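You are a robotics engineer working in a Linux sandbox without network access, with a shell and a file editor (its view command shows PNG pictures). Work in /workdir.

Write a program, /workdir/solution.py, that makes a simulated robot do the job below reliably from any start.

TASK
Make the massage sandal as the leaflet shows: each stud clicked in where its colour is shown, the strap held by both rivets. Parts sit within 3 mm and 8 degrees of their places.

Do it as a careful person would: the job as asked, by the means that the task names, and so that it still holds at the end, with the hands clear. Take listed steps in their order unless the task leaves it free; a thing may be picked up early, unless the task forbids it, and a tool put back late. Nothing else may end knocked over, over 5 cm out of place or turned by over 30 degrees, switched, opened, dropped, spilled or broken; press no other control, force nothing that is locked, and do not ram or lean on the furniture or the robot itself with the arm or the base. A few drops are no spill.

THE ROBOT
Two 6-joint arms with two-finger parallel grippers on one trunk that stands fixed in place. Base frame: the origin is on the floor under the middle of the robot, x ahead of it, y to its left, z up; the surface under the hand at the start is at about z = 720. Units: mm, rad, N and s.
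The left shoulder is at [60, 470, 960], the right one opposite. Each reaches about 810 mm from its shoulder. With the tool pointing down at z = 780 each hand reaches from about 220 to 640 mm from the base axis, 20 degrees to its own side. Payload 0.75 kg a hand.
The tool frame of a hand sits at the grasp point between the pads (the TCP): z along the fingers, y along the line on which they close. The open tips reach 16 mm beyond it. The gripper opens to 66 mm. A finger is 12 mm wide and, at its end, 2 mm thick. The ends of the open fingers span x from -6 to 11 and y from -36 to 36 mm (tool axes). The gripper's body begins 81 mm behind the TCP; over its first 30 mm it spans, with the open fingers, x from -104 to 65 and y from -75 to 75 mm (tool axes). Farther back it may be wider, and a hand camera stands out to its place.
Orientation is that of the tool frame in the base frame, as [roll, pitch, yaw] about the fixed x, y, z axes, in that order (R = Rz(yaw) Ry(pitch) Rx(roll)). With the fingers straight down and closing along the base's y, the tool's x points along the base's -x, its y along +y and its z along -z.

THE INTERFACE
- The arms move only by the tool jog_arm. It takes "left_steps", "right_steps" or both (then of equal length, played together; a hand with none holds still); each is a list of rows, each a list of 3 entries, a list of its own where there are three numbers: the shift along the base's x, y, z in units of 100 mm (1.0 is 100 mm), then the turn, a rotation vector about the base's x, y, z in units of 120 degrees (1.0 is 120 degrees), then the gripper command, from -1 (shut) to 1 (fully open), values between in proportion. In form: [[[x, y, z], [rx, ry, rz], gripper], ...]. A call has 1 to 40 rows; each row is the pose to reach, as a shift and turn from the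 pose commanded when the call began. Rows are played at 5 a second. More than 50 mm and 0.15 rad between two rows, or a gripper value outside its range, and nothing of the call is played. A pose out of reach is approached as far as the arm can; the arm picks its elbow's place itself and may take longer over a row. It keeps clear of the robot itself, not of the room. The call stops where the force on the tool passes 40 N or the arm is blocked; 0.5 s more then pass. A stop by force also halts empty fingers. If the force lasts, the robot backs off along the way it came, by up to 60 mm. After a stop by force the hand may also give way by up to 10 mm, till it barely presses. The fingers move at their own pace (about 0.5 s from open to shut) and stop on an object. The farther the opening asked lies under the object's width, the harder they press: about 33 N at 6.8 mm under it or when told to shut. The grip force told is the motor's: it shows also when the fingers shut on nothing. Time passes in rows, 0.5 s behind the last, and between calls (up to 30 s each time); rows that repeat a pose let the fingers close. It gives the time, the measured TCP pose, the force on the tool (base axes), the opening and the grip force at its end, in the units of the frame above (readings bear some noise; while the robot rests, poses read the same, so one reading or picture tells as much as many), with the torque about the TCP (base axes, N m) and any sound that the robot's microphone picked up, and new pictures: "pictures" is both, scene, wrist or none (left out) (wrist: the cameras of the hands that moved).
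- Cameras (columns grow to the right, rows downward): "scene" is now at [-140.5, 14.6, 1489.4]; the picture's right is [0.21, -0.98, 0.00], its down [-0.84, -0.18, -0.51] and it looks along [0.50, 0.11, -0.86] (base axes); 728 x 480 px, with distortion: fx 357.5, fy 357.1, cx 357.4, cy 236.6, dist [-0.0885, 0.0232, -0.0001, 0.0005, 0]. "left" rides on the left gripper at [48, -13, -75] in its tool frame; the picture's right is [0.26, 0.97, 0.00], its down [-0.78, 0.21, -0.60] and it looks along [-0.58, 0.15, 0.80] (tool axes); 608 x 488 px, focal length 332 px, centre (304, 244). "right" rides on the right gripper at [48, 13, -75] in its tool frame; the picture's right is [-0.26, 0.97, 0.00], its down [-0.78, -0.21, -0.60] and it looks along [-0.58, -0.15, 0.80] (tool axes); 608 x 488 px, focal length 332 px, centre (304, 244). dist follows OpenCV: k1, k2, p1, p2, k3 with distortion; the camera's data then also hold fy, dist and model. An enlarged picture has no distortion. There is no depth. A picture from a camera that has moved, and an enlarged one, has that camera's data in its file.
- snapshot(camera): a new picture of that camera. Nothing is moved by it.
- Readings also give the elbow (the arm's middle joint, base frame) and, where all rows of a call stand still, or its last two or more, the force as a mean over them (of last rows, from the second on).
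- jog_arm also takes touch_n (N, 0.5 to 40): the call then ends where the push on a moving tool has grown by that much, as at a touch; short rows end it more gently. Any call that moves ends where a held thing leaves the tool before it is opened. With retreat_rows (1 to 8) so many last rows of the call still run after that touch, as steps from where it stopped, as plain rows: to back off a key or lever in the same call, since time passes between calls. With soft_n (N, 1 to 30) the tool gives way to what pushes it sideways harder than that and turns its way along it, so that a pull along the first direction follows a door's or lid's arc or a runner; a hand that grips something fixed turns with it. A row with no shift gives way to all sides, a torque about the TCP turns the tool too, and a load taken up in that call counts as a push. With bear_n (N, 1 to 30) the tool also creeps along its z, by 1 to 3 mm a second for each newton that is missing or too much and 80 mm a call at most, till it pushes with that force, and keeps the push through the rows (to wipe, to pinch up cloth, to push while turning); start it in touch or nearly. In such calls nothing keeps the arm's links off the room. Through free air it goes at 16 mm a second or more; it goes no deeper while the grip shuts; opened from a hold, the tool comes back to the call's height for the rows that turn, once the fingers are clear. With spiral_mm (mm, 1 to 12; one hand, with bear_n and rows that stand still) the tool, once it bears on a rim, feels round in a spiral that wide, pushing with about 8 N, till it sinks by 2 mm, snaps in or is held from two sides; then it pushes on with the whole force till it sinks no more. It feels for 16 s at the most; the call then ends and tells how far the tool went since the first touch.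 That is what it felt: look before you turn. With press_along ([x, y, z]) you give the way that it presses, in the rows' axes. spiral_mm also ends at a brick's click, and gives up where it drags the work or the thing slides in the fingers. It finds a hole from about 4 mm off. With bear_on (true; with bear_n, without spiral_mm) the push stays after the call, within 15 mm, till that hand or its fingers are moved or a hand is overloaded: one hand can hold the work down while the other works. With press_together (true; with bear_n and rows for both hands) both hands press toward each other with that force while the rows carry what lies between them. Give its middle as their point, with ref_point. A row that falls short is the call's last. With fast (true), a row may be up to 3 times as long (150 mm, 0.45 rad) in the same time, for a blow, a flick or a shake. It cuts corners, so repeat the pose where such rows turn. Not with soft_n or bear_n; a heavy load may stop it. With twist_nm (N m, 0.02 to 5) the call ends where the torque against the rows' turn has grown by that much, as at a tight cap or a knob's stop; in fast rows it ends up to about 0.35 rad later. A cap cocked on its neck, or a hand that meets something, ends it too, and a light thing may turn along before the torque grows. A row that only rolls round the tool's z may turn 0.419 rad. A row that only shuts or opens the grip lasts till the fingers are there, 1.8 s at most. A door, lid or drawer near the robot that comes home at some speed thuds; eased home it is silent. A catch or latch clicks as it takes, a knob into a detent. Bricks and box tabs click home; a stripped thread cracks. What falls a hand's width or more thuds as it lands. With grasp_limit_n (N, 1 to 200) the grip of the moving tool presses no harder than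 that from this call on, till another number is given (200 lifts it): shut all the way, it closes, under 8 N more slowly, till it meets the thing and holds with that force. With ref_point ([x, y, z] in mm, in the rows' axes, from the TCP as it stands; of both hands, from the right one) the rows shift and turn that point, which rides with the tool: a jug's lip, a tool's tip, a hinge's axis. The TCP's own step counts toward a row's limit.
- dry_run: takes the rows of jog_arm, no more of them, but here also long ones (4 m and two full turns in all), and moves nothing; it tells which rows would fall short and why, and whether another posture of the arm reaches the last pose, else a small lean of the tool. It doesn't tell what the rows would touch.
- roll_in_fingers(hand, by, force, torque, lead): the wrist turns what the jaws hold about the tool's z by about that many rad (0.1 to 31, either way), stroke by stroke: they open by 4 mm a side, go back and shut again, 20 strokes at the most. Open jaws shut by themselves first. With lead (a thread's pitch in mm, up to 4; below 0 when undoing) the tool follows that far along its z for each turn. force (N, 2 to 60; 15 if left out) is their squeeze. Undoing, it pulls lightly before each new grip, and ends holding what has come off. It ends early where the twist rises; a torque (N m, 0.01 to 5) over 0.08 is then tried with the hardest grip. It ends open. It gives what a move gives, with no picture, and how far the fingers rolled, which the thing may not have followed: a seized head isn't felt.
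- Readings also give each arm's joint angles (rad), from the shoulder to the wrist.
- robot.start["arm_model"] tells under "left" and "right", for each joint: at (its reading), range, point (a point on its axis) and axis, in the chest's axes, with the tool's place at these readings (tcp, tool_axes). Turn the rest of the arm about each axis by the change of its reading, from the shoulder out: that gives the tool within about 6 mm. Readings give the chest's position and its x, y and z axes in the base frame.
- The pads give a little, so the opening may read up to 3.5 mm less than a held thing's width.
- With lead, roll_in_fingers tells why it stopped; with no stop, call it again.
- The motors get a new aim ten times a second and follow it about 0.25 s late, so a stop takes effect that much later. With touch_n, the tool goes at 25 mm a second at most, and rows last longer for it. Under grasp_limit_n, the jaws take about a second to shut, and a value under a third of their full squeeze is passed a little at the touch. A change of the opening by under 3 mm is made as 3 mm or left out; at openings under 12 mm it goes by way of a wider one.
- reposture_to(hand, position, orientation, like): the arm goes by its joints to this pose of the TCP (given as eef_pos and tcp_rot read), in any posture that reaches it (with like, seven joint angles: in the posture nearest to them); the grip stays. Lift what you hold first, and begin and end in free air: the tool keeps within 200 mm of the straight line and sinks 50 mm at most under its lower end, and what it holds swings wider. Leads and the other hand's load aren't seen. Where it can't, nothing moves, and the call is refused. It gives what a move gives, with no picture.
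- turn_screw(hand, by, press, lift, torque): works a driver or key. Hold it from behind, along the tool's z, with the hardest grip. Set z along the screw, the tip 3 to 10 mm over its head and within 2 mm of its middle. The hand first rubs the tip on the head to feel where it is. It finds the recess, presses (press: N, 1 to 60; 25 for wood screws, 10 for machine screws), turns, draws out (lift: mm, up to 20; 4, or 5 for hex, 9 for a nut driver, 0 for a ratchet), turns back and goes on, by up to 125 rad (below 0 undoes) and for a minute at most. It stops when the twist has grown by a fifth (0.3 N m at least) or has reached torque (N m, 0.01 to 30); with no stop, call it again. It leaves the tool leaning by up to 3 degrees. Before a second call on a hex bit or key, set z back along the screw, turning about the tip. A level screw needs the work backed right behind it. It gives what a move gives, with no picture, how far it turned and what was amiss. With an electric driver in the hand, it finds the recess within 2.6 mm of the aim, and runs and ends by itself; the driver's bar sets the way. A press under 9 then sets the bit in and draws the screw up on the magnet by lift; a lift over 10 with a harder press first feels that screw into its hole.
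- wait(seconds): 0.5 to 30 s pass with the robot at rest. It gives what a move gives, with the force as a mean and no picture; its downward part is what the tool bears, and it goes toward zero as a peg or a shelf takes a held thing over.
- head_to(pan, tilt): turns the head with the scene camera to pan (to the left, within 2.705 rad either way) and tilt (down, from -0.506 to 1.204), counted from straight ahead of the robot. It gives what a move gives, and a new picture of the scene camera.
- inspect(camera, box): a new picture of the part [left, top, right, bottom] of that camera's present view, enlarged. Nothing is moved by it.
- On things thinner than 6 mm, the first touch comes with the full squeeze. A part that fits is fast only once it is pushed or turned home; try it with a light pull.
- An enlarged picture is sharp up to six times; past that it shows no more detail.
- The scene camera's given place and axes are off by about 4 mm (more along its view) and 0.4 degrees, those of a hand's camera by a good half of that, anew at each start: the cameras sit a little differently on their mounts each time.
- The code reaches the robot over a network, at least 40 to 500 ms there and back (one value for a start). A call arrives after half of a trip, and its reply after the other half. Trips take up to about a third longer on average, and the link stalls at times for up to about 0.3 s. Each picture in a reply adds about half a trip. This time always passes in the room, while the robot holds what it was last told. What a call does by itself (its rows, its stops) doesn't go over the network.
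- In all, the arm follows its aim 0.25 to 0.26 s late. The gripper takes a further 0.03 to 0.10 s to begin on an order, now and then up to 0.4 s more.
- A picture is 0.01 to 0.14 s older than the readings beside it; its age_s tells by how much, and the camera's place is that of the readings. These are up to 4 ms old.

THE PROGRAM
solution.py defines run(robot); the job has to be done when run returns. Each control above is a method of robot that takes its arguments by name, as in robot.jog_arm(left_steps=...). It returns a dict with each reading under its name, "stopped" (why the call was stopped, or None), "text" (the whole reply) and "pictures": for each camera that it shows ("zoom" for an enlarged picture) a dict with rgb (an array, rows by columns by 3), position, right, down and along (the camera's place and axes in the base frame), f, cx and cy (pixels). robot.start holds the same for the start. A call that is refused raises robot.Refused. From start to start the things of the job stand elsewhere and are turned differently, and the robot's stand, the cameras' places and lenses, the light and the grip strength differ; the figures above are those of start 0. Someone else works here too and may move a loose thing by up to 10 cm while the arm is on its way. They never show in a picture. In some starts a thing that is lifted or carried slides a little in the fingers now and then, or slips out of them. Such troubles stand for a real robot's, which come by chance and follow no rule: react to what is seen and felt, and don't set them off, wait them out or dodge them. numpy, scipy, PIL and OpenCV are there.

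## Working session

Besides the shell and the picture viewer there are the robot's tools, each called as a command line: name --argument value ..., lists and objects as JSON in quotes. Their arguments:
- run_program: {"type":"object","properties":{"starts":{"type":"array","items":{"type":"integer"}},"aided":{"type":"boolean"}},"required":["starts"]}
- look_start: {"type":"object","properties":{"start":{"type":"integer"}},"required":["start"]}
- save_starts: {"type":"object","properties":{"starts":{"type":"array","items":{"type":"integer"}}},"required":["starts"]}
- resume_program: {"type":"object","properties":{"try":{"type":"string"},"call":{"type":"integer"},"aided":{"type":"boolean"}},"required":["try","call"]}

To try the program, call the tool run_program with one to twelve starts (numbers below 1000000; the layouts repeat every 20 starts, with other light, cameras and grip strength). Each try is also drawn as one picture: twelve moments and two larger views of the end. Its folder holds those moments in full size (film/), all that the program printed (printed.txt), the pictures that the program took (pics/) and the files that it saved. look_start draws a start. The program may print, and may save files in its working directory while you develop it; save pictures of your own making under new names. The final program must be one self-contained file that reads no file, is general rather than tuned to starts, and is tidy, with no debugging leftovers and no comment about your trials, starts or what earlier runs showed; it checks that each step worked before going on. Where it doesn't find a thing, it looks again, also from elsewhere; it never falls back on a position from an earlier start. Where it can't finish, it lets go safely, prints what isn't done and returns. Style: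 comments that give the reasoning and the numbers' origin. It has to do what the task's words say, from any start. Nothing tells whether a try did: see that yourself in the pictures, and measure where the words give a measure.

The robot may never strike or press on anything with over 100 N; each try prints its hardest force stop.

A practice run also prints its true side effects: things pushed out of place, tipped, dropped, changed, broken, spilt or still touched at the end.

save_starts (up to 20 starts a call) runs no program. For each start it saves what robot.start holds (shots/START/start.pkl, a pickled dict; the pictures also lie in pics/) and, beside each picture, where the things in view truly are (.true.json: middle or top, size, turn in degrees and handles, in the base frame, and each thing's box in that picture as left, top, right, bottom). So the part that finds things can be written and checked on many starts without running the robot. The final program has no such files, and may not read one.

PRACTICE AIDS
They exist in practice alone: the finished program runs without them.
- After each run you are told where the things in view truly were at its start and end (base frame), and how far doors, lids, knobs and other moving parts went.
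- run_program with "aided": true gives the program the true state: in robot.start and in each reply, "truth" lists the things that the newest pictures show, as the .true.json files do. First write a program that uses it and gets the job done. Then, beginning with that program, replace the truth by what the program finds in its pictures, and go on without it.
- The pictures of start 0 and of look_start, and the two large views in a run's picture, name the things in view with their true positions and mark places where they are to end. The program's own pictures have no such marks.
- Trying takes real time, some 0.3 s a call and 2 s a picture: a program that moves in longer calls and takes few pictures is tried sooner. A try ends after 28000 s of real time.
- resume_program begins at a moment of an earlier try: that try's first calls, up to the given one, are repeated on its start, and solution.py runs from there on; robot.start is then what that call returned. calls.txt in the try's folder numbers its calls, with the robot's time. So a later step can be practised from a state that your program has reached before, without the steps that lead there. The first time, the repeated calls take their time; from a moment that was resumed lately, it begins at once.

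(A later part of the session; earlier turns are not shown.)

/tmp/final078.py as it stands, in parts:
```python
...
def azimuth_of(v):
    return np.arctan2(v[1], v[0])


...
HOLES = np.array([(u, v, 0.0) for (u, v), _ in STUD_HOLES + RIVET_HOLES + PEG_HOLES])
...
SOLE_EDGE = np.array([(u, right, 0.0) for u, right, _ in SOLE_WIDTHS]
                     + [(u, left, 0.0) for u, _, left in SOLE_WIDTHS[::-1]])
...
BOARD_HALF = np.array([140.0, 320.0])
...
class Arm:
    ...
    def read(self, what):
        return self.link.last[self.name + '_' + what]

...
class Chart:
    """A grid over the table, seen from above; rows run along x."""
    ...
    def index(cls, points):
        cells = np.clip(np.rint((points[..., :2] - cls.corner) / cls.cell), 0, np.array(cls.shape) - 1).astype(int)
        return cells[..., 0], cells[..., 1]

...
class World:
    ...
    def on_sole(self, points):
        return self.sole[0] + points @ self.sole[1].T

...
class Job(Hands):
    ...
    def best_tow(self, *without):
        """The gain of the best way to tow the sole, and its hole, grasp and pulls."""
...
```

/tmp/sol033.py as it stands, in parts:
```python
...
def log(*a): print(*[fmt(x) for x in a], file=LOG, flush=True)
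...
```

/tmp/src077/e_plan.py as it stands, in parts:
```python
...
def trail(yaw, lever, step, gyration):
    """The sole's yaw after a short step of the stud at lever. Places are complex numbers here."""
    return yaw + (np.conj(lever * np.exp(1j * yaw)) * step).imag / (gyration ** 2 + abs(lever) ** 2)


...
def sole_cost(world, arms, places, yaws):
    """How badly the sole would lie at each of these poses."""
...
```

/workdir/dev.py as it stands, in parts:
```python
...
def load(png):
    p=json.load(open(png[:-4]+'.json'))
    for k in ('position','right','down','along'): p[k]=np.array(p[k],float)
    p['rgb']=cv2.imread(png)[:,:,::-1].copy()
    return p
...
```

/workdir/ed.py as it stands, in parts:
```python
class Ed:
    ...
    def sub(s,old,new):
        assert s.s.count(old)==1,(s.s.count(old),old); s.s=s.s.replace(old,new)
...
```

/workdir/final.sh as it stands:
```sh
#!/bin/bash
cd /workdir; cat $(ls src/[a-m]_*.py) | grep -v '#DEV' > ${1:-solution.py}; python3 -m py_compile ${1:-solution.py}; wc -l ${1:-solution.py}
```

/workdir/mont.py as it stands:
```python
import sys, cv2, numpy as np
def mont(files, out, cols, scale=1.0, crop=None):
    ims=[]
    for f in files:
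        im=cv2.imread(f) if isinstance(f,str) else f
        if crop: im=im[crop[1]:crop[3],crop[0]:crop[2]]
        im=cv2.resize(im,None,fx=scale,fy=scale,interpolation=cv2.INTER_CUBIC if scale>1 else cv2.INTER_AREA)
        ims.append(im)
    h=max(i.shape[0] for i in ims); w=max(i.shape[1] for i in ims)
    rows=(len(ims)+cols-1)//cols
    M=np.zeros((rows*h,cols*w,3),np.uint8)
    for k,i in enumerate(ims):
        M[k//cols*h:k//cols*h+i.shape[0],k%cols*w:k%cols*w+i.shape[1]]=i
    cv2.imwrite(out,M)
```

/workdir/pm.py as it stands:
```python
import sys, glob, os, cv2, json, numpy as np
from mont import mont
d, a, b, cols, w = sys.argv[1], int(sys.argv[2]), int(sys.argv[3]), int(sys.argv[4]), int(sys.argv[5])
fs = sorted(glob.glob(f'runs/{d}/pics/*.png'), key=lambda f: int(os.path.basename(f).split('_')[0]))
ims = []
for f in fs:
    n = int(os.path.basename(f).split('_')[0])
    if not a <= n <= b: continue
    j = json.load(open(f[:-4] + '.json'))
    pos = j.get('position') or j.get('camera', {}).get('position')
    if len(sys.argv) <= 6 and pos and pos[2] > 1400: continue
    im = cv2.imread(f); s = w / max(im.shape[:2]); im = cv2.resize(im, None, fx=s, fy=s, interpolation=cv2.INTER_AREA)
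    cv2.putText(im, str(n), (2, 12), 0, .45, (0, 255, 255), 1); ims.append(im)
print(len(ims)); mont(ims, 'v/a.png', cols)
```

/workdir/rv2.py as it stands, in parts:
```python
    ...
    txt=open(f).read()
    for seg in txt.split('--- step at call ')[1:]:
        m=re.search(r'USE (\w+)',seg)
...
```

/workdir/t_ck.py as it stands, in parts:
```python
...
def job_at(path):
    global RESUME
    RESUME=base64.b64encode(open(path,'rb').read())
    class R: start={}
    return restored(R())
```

View /workdir/v/a.png

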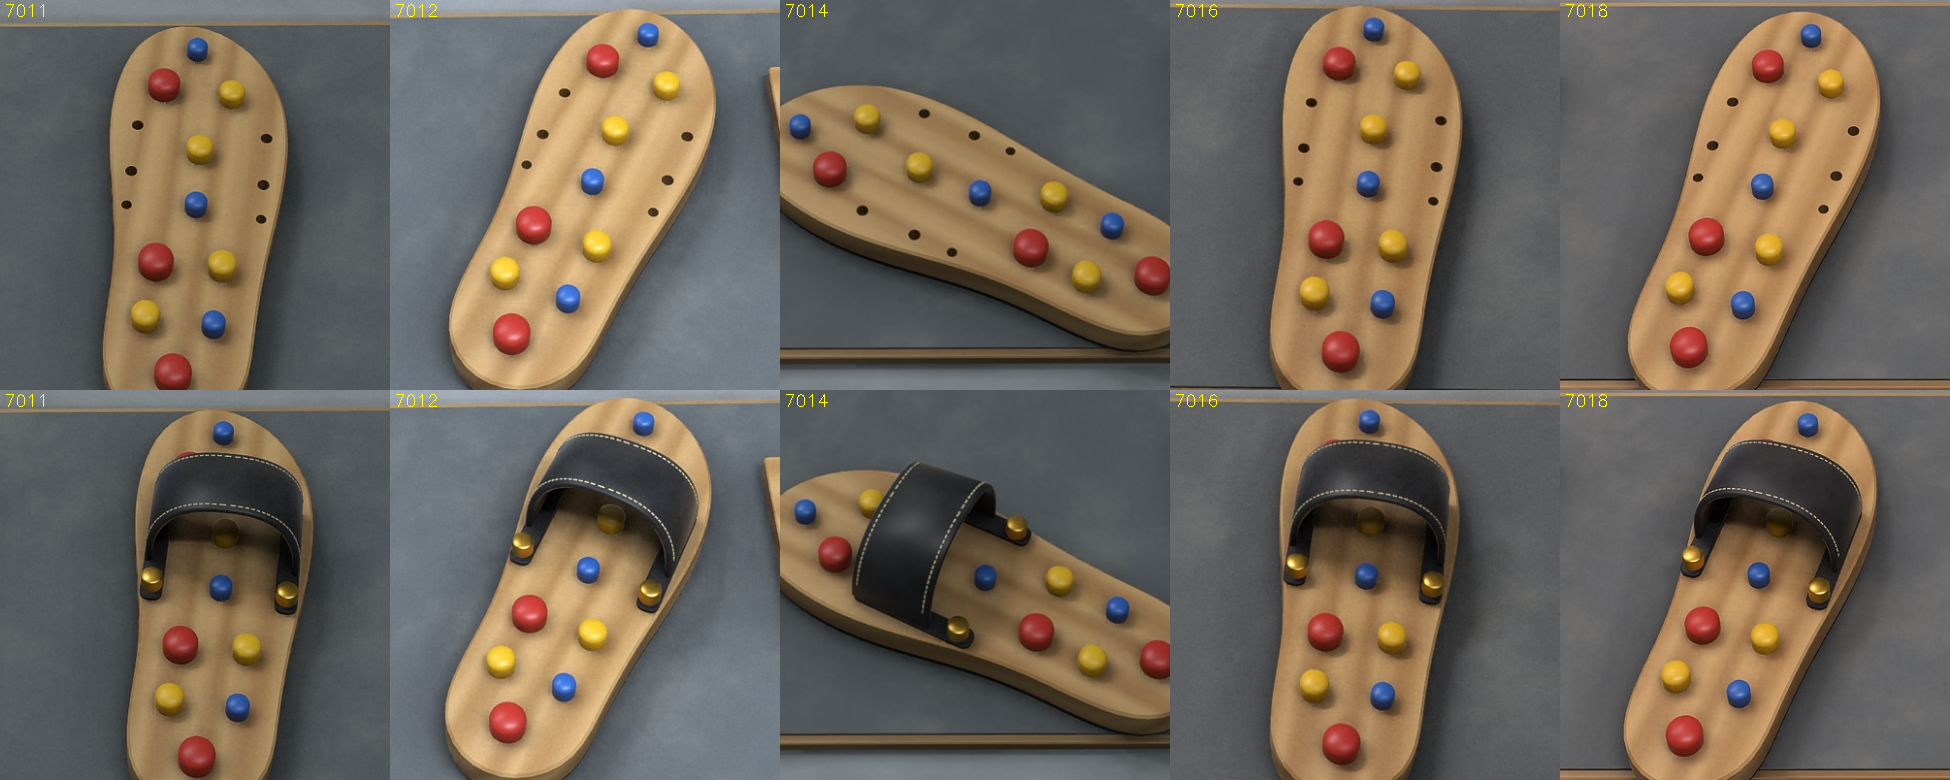

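```bash
cd /workdir && python3 - <<'EOF'
import glob,os,json
fs=sorted(glob.glob('runs/078_start7013/pics/*.png'),key=lambda f:int(os.path.basename(f).split('_')[0]))
steps=[]
for f in fs:
    j=json.load(open(f[:-4]+'.json')); n=int(os.path.basename(f).split('_')[0])
    if j['position'][2]>1400:
        if 'zoom' in f and j['f']<700: steps.append([n])
    elif steps: steps[-1].append((n,[int(x) for x in j['position']]))
for s in steps: print(s[0],len(s)-1,s[1:2],s[-1:])
EOF
```

```text
8 23 [(16, [482, -488, 921])] [(84, [518, -311, 830])]
93 4 [(101, [398, -148, 907])] [(111, [397, -136, 881])]
122 3 [(130, [475, -231, 892])] [(137, [480, -234, 848])]
158 3 [(166, [463, -463, 871])] [(172, [464, -456, 824])]
185 10 [(192, [423, -289, 921])] [(217, [396, -136, 792])]
229 3 [(238, [299, -60, 860])] [(244, [306, -61, 812])]
256 16 [(264, [343, -210, 920])] [(303, [297, -103, 797])]
317 9 [(324, [489, -470, 858])] [(345, [380, -158, 840])]
355 9 [(362, [370, -53, 864])] [(384, [332, -149, 838])]
397 3 [(405, [369, -592, 820])] [(411, [383, -560, 778])]
422 16 [(430, [353, -319, 921])] [(469, [378, -136, 793])]
481 2 [(489, [220, 73, 835])] [(490, [220, 73, 835])]
495 4 [(503, [304, 3, 921])] [(511, [276, -40, 814])]
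525 16 [(532, [430, -287, 921])] [(570, [391, -208, 792])]
582 3 [(589, [494, -95, 822])] [(595, [501, -76, 769])]
608 21 [(615, [337, -212, 921])] [(666, [358, -216, 785])]
677 5 [(684, [331, -110, 904])] [(691, [304, -115, 860])]
698 21 [(706, [447, 198, 817])] [(756, [438, -26, 796])]
770 0 [] [770]
776 3 [(784, [309, -29, 893])] [(790, [312, -37, 844])]
808 3 [(815, [380, -231, 900])] [(821, [377, -231, 852])]
837 6 [(844, [317, -484, 920])] [(857, [405, 147, 813])]
869 22 [(878, [289, 52, 921])] [(927, [342, 68, 794])]
939 11 [(947, [353, -766, 901])] [(972, [379, -90, 880])]
980 3 [(987, [329, -516, 879])] [(995, [334, -490, 836])]
1006 10 [(1013, [428, -323, 922])] [(1037, [427, -210, 802])]
1052 3 [(1058, [351, -280, 833])] [(1064, [368, -294, 795])]
1076 11 [(1082, [430, -322, 921])] [(1112, [347, -217, 803])]
1125 0 [] [1125]
```

View /workdir/runs/078_start7013/film.png

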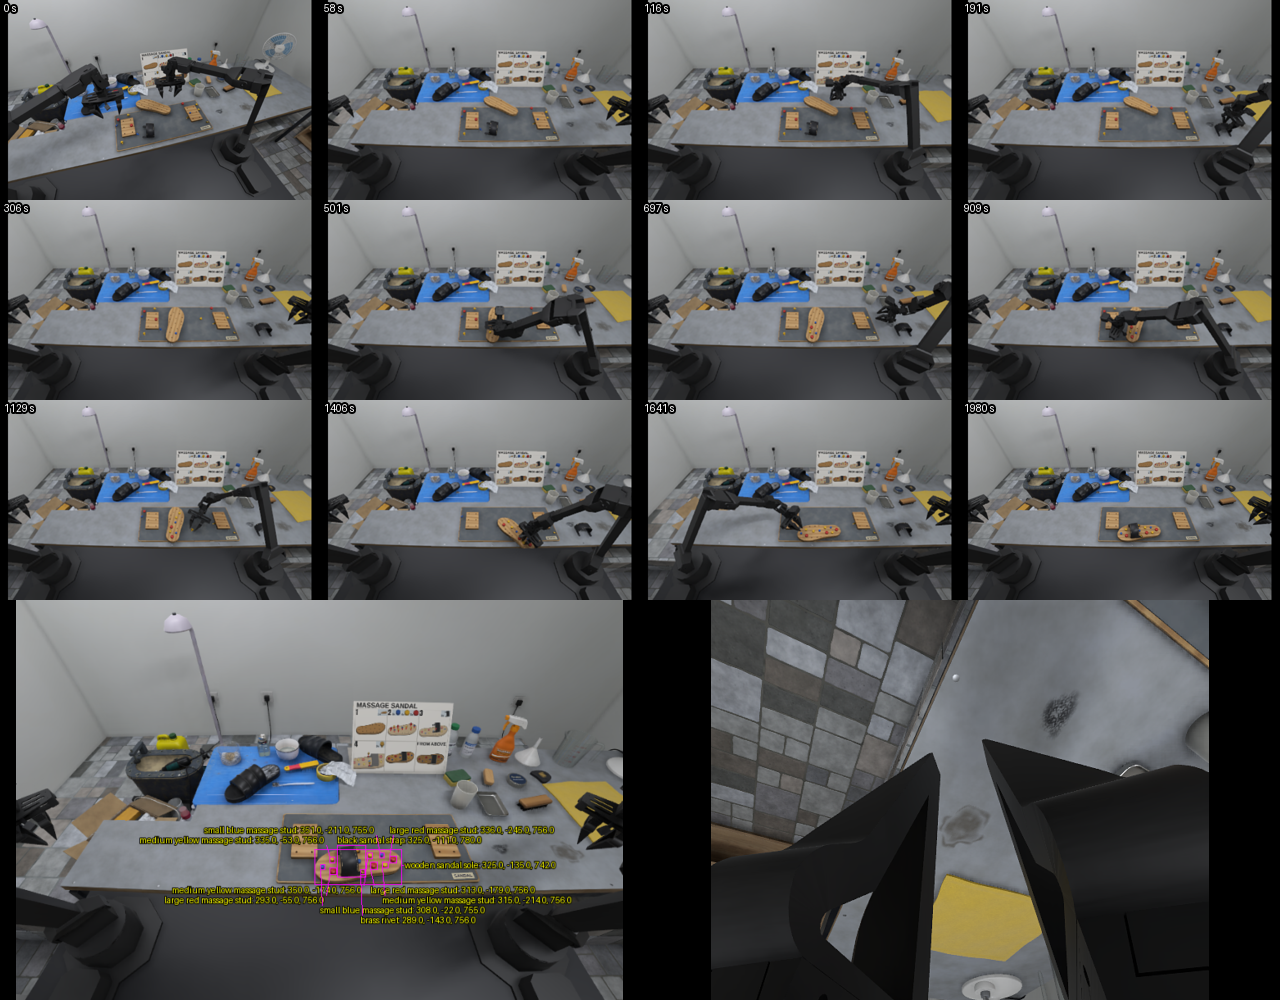

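```bash
cd /workdir && python3 pm.py 078_start7013 780 857 8 240 all && awk '$2>1365 && $2<1560' runs/078_start7013/calls.txt | awk '{printf "%s:%s:%s ", $1,$2,substr($4,1,3)}'
```

```text
36
719:1367.6:ins 720:1368.2:ins 721:1368.3:ins 722:1368.5:ins 723:1369.1:ins 724:1369.4:ins 725:1381.1:jog 726:1382.1:jog 727:1382.2:ins 728:1384.5:jog 729:1384.7:ins 730:1386.3:jog 731:1388.0:jog 732:1389.8:jog 733:1389.9:ins 734:1392.0:jog 735:1393.0:jog 736:1394.0:jog 737:1398.2:jog 738:1398.4:ins 739:1402.1:jog 740:1402.2:ins 741:1405.7:jog 742:1405.8:ins 743:1409.8:jog 744:1410.0:ins 745:1411.9:jog 746:1413.1:jog 747:1415.4:jog 748:1422.6:jog 749:1423.9:hea 750:1424.0:ins 751:1424.6:ins 752:1424.7:ins 753:1424.9:ins 754:1425.5:ins 755:1425.8:ins 756:1435.3:jog 757:1435.5:ins 758:1437.8:jog 759:1437.9:ins 760:1439.6:jog 761:1441.2:jog 762:1442.8:jog 763:1442.9:ins 764:1445.5:jog 765:1446.5:jog 766:1447.6:jog 767:1450.8:jog 768:1450.9:ins 769:1454.3:jog 770:1454.4:ins 771:1457.9:jog 772:1458.0:ins 773:1461.0:jog 774:1461.1:ins 775:1462.4:jog 776:1464.8:jog 777:1473.4:jog 778:1474.7:hea 779:1474.9:ins 780:1475.4:ins 781:1475.6:ins 782:1475.8:ins 783:1476.4:ins 784:1476.7:ins 785:1482.6:jog 786:1482.7:ins 787:1486.3:jog 788:1486.4:ins 789:1492.9:jog 790:1500.7:jog 791:1500.8:ins 792:1507.5:jog 793:1507.6:ins 794:1510.2:jog 795:1510.3:ins 796:1512.0:jog 797:1513.8:jog 798:1515.4:jog 799:1515.5:ins 800:1518.0:jog 801:1519.0:jog 802:1520.0:jog 803:1522.3:jog 804:1527.4:jog 805:1529.8:jog 806:1532.8:jog 807:1534.0:jog 808:1536.2:jog 809:1544.9:jog 810:1545.7:jog 811:1545.8:ins 812:1546.3:ins 813:1546.5:ins 814:1546.7:ins 815:1547.3:ins 816:1547.6:ins 817:1557.7:jog 818:1558.9:jog 819:1559.0:ins 
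```

View /workdir/v/a.png

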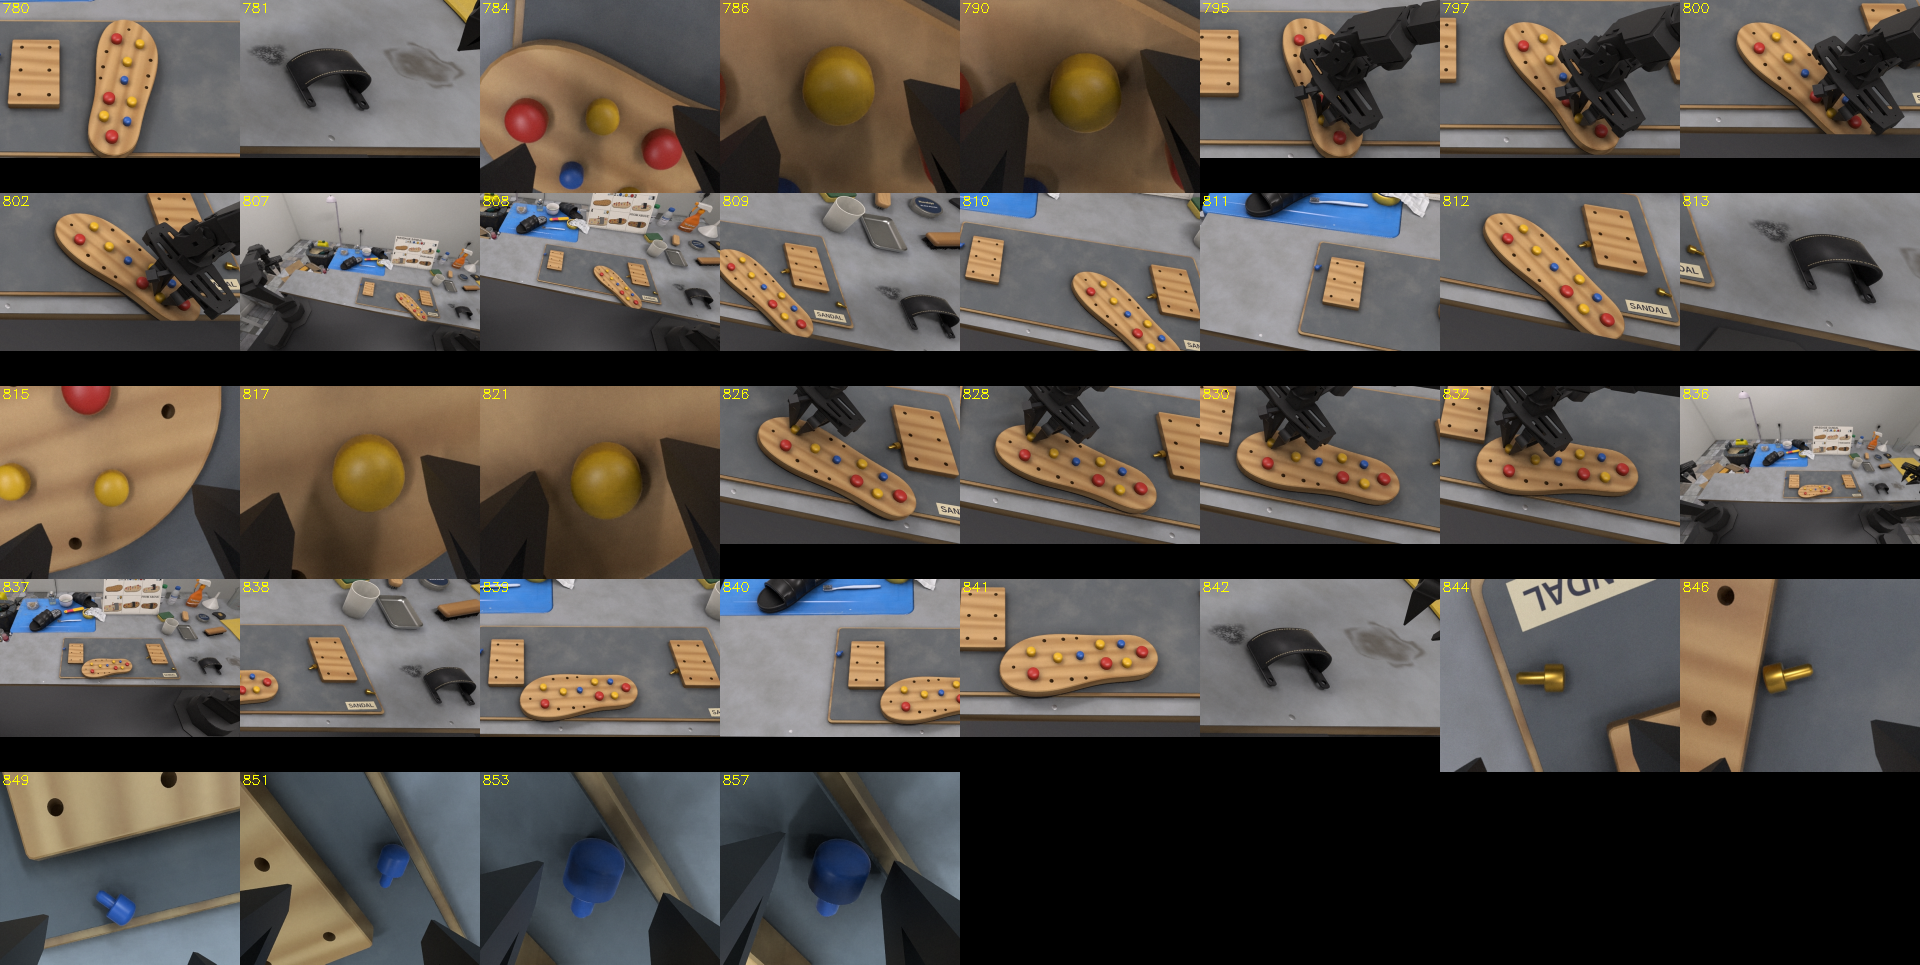

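```bash
cd /workdir && sed -n '/^GYRATION\|^def trail/,$p' src/e_plan.py; grep -n "GYRATION" -B3 src/e_plan.py | head -12; grep -n "HAND_HULL" -B2 -A3 src/c_arm.py | head -30; grep -n "def slack" -A14 src/c_arm.py
```

```text
GYRATION = (60.0, 95.0)


def trail(yaw, lever, step, gyration):
    """The sole's yaw after a short step of the stud at lever. Places are complex numbers here."""
    return yaw + (np.conj(lever * np.exp(1j * yaw)) * step).imag / (gyration ** 2 + abs(lever) ** 2)


def strain(arm, places, pointing):
    """By about how many mm an arm is short of having its tips at these places of the sole, pointing so.

    It counts the reach, the wrist's range, and the plinth, from which the tips of a leaning hand keep 150 mm."""
    line = np.c_[places.real, places.imag, np.full(len(places), SOLE + 5)] - pointing * (HAND + TIP[2]) - arm.shoulder
    reach = norm(line)[:, None]
    rise = UP - line * line[:, 2:] / reach ** 2
    forearm = line / 2 - rise / norm(rise)[:, None] * np.sqrt(np.maximum(FOREARM ** 2 - reach ** 2 / 4, 0))
    bend = np.arccos((forearm * pointing).sum(1) / norm(forearm))
    return np.max([0 * bend, reach[:, 0] - 588, 200 * (LOWEST[4] + 0.05 - bend), 200 * (bend + 0.05 - HIGHEST[4]),
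                   PLINTH_FRONT + 30 + 160 * np.maximum(pointing[..., 0], 0) - places.real], 0)


def nearer_arm(arms, place):
    return min(arms, key=lambda arm: norm(arm.shoulder - place))


def sole_cost(world, arms, places, yaws):
    """How badly the sole would lie at each of these poses."""
    holes = places[:, None] + np.exp(1j * yaws)[:, None] * (HOLES[:, 0] + 1j * HOLES[:, 1])
    near, far = np.sort([np.abs(holes - complex(*arm.shoulder[:2])) for arm in arms], 0)
    local = (holes - complex(*world.board[0][:2])) * np.exp(-1j * azimuth_of(world.board[1][:, 0]))
    # A part needs about 38 mm to the sole, here taken as 190 mm between two half circles, to be gripped.
    parts = np.array([complex(*part.middle[:2]) for part in world.parts if part.level < SOLE])
    parts = (parts - places[:, None]) * np.exp(-1j * yaws)[:, None]
    cost = (np.maximum(48 + 38 - np.abs(parts - np.clip(parts.real, -100, 90)), 0) ** 2).sum(1) / 15 ** 2
    # The arch leaves room for a hand with a rivet only on the heel's side, up to 40 degrees
    # outward and 20 inward. The hand leans by 50 or 40 degrees, as it does to pick the rivet.
    for k in world.open_holes('brass'):
        cost += np.min([strain(arm, holes[:, k], np.c_[np.sin(tilt) * np.c_[np.cos(way), np.sin(way)], 0 * way - np.cos(tilt)])
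                        for arm in arms for tilt, skew in ((0.87, 0.7), (0.87, 0.2), (0.87, -0.35), (0.7, 0.35), (0.7, -0.35))
                        for way in [yaws - skew * np.sign(HOLES[k, 1])]], 0) / 2
    # If a thing cannot pass from arm to arm, its place has to come to the arm that reaches it.
    for part in world.parts if world.stranded else ():
        own = np.abs(holes[:, world.open_holes(part.kind)] - complex(*nearer_arm(arms, part.middle).shoulder[:2]))
        cost += np.maximum(own.min(1, initial=900) - 570, 0) / 10 * (part.kind != 'brass' or world.strap_seated)
    if world.stranded and world.studs_in() and world.strap is not None and not world.strap_seated:
        pointing = -np.c_[SLOPE * np.cos(yaws), SLOPE * np.sin(yaws), 1 + 0 * yaws] / np.hypot(SLOPE, 1)
        cost += np.max([strain(nearer_arm(arms, world.strap[0]), holes[:, k], pointing) for k in PEGS], 0) / 4
    # Pointing down, a hand reaches 585 mm from its shoulder; tilted, it reaches about 700.
    return (cost + (np.maximum(near - 530, 0) ** 2).mean(1) / 30 ** 2
            + np.maximum(near.max(1) - 585, 0) ** 2 / 25 ** 2 + (np.maximum(far - 620, 0) ** 2).mean(1) / 70 ** 2
            + (np.maximum(np.abs(local.real) - BOARD_HALF[0] + 15, 0) ** 2).max(1) / 12 ** 2)


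def plan_tow(world, arms, k, grasp, heights, guess=(0, 0, 0)):
    """As many pulls as guessed, on the stud in hole k, that bring the sole to a better pose: gain and pulls.

    Random pulls are played through with the trailer's law; the best breed the next round."""
    random = np.random.default_rng(k)
    blocked = cv2.distanceTransform((heights > BOARD + 3).astype(np.uint8), cv2.DIST_L2, 3)
    free = cv2.distanceTransform((heights <= BOARD + 3).astype(np.uint8), cv2.DIST_L2, 3)
    trouble = np.maximum(14 - (free - blocked) * Chart.cell, 0) ** 2 / 100
    lever = complex(*HOLES[k, :2])
    edge = np.r_[SOLE_EDGE, (SOLE_EDGE + np.roll(SOLE_EDGE, 1, 0)) / 2] @ [1, 1j, 0] - lever

    def outcome(pulls, gyration):
        pin = np.full(len(pulls), complex(*world.on_sole(HOLES[k])[:2]))
        yaw, worst = np.full(len(pulls), azimuth_of(world.sole[1][:, 0])), 0
        for step in np.repeat(pulls.T / 4, 4, 0):
            yaw, pin = trail(yaw, lever, step, gyration), pin + step
            rim = pin[:, None] + edge * np.exp(1j * yaw)[:, None]
            worst = np.maximum(worst, trouble[Chart.index(np.dstack([rim.real, rim.imag]))].max(1)
                               + strain(grasp.arm, pin, grasp.axes[:, 2]) ** 2 / 20)
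        return sole_cost(world, arms, pin - lever * np.exp(1j * yaw), yaw) + 2 * worst + 0.003 * np.abs(pulls).sum(1)

    best = np.outer((1, 0), guess).astype(complex)
    for scatter, count in ((70, 900), (30, 400), (14, 300), (6, 200)):
        noise = random.normal(0, scatter, (count, len(guess), 2)) @ [1, 1j]
        pulls = np.r_[best, best[random.integers(len(best), size=count)] + noise * (random.random(noise.shape) < 0.7)]
        costs = np.mean([outcome(pulls, gyration) for gyration in GYRATION], 0)
        best = pulls[np.argsort(costs)[:12]]
    return outcome(np.zeros((1, 3), complex), GYRATION[0])[0] - costs.min(), best[0]
392-
393-# The sole slides, and a stud spins in its hole. Pulled by a stud, the sole follows like a
394-# trailer; how readily it turns depends on the radius of gyration of its support (mm).
395:GYRATION = (60.0, 95.0)
--
470-    for scatter, count in ((70, 900), (30, 400), (14, 300), (6, 200)):
471-        noise = random.normal(0, scatter, (count, len(guess), 2)) @ [1, 1j]
472-        pulls = np.r_[best, best[random.integers(len(best), size=count)] + noise * (random.random(noise.shape) < 0.7)]
473:        costs = np.mean([outcome(pulls, gyration) for gyration in GYRATION], 0)
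474-        best = pulls[np.argsort(costs)[:12]]
475:    return outcome(np.zeros((1, 3), complex), GYRATION[0])[0] - costs.min(), best[0]
59-
60-# The robot keeps this clear of itself: the hand with open fingers, and the wrist.
61:HAND_HULL = np.r_[hand_points(0, FULL_OPENING)[0], box((-38, 38), (-28, 28), range(-205, -120, 20))]
62-
63-
64-class Link:
--
153-        """Whether the hand is within margin (mm) of the plinth at these joint angles."""
154-        position, axes = self.forward(q)
155:        points = position + HAND_HULL @ axes.T
156-        return np.any((points[:, 0] < PLINTH_FRONT + margin) & (points[:, 2] < PLINTH_TOP + margin))
157-
158-    def correct(self, seen, true, rotation=np.eye(3)):
142:    def slack(self, position, axes):
143-        """How far (rad) the joints stay inside their ranges at this pose."""
144-        q = self.joints_for(position, axes)
145-        return min((q - LOWEST).min(), (HIGHEST - q).min())
146-
147-    def bulk(self, opening):
148-        """Points of the hand and of what it holds, in the tool frame."""
149-        return np.concatenate([hand_points(self.side, round(opening))[0]]
150-                              + [piece.at(*self.load)[::3] for piece in pieces_of(self.kind)])
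151-
152-    def meets_plinth(self, q, margin):
153-        """Whether the hand is within margin (mm) of the plinth at these joint angles."""
154-        position, axes = self.forward(q)
155-        points = position + HAND_HULL @ axes.T
156-        return np.any((points[:, 0] < PLINTH_FRONT + margin) & (points[:, 2] < PLINTH_TOP + margin))
```

```bash
cd /workdir && cat > /tmp/e3.py <<'EOF'
from ed import Ed
with Ed('src/e_plan.py') as e:
    e.sub('''    lever = complex(*HOLES[k, :2])
    edge =''','''    # All the way, the sole is to stay 10 mm short of the table's front edge, which is 35 mm before the board's.
    trouble += np.maximum((world.board[0][:2] - Chart.points) @ world.board[1][:2, 0] - BOARD_HALF[0] - 25, 0) ** 2 / 25
    lever = complex(*HOLES[k, :2])
    edge =''')
EOF
PYTHONPATH=. python3 /tmp/e3.py; cat t_ck.py; cat > t_tow.py <<'EOF'
exec(open('/workdir/t_ck.py').read())
import glob,re,sys
text=open('/workdir/src/e_plan.py').read(); fn=text[text.index('def plan_tow'):]
new=plan_tow; exec('\n'.join(l for l in fn.split('\n') if 'trouble +=' not in l)); old=plan_tow
def play(job,k,pulls):
    w=job.world; lever=complex(*HOLES[k,:2]); pin=complex(*w.on_sole(HOLES[k])[:2]); yaw=azimuth_of(w.sole[1][:,0]); over=-99
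    for step in np.repeat(np.array(pulls)/4,4):
        yaw,pin=trail(yaw,lever,step,77),pin+step
        rim=pin+(SOLE_EDGE@[1,1j,0]-lever)*np.exp(1j*yaw); over=max(over,w.board[0][0]-140-rim.real.min())
    return round(over), round(float(sole_cost(w,job.arms,np.array([pin-lever*np.exp(1j*yaw)]),np.array([yaw]))[0]),1)
for f in sorted(glob.glob('/workdir/runs/07[57]_start*/log.txt')):
    for seg in open(f).read().split('--- step at call ')[1:]:
        if 'towed' not in seg: continue
        job=job_at(f.replace('log.txt','ck%s.pkl'%seg.split()[0])); out=[]
        for plan_tow in (old,new):
            g=job.best_tow()
            out.append((round(float(g[0]),1),*play(job,g[1],g[3])) if len(g)>1 else None)
        print(f.split('/')[3],seg.split()[0],'gain, overhang, end cost:',*out,'*' if out[0]!=out[1] else '',flush=True)
EOF
timeout 550 python3 t_tow.py
```

```text
exec(open('/workdir/lib.py').read())
import base64,sys
def job_at(path):
    global RESUME
    RESUME=base64.b64encode(open(path,'rb').read())
    class R: start={}
    return restored(R())
075_start5008 111 gain, overhang, end cost: (17.4, 83, 1.6) (17.8, 18, 1.7) *
075_start5011 134 gain, overhang, end cost: (146.4, -10, 4.5) (146.4, -10, 4.5) 
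075_start5011 172 gain, overhang, end cost: (1.9, 13, 2.3) (1.9, 16, 2.3) *
075_start5011 374 gain, overhang, end cost: (3.7, 32, 2.4) (3.6, 20, 2.4) *
075_start5011 479 gain, overhang, end cost: (16.6, 84, 2.9) (13.0, 31, 2.8) *
075_start5012 93 gain, overhang, end cost: (57.2, 20, 2.2) (57.9, 14, 1.6) *
075_start5014 113 gain, overhang, end cost: (92.9, 15, 1.6) (92.9, 17, 1.7) *
075_start5014 649 gain, overhang, end cost: (0.1, 18, 1.4) (0.1, 18, 1.4) 
075_start5015 99 gain, overhang, end cost: (72.7, 13, 0.4) (72.7, 13, 0.4) 
075_start5016 83 gain, overhang, end cost: (127.2, 13, 1.0) (127.2, 15, 1.1) *
075_start5017 95 gain, overhang, end cost: (46.5, 22, 2.9) (46.5, 9, 2.0) *
075_start5018 68 gain, overhang, end cost: (30.9, 19, 1.5) (30.6, 15, 1.8) *
075_start5018 716 gain, overhang, end cost: (1.4, 26, 0.7) (1.4, 24, 0.7) *
075_start5020 68 gain, overhang, end cost: (44.7, 27, 6.7) (44.7, 24, 6.6) *
075_start5020 121 gain, overhang, end cost: (2.7, 34, 3.1) (3.3, 25, 3.1) *
075_start5020 209 gain, overhang, end cost: (1.6, 35, 0.8) (1.6, 20, 0.9) *
075_start5022 124 gain, overhang, end cost: (9.3, 23, 0.9) (9.3, 12, 0.9) *
075_start5023 95 gain, overhang, end cost: (41.0, 17, 3.3) (41.0, 15, 3.4) *
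075_start5023 267 gain, overhang, end cost: (1.7, 19, 1.2) (1.7, 18, 1.2) *
075_start5033 142 gain, overhang, end cost: (75.2, 14, 1.3) (75.2, 12, 1.3) *
077_start5033 124 gain, overhang, end cost: (79.2, 13, 1.3) (79.2, 13, 1.3) 
077_start6000 73 gain, overhang, end cost: (45.4, 27, 6.9) (45.2, 25, 7.1) *
077_start6000 126 gain, overhang, end cost: (3.4, 36, 3.0) (3.4, 23, 3.0) *
077_start6000 204 gain, overhang, end cost: (2.1, 29, 0.9) (2.0, 20, 1.0) *
077_start6001 124 gain, overhang, end cost: (10.6, 13, 0.4) (10.5, 13, 0.5) *
077_start6002 103 gain, overhang, end cost: (8.6, 15, 0.8) (8.6, 19, 0.7) *
077_start6003 135 gain, overhang, end cost: (41.3, 16, 3.0) (41.3, 18, 3.0) *
077_start6003 190 gain, overhang, end cost: (1.6, 21, 1.0) (1.6, 21, 1.0) 
077_start6004 97 gain, overhang, end cost: (19.9, 15, 1.5) (19.9, 15, 1.5) 
077_start6005 69 gain, overhang, end cost: (79.0, 17, 3.5) (79.0, 16, 3.6) *
077_start6005 160 gain, overhang, end cost: (2.0, 36, 0.7) (2.0, 13, 0.7) *
077_start6006 92 gain, overhang, end cost: (91.5, 68, 3.1) (89.4, 25, 5.7) *
077_start6007 96 gain, overhang, end cost: (154.5, 9, 0.7) (154.5, 9, 0.7) 
077_start6008 119 gain, overhang, end cost: (18.2, 118, 1.6) (18.1, 21, 1.8) *
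077_start6009 87 gain, overhang, end cost: (113.0, 23, 7.1) (113.1, 22, 7.1) *
077_start6009 278 gain, overhang, end cost: (4.4, 22, 1.1) (4.3, 23, 1.1) *
077_start6010 119 gain, overhang, end cost: (8.8, 41, 0.5) (8.7, 19, 0.7) *
```

```bash
cd /workdir && ./final.sh && cp solution.py /tmp/final079.py && rm -rf /tmp/src079 && cp -r src /tmp/src079 && diff /tmp/final078.py solution.py
```

```text
2790 solution.py
2013a2014,2015
>     # All the way, the sole is to stay 10 mm short of the table's front edge, which is 35 mm before the board's.
>     trouble += np.maximum((world.board[0][:2] - Chart.points) @ world.board[1][:2, 0] - BOARD_HALF[0] - 25, 0) ** 2 / 25
```

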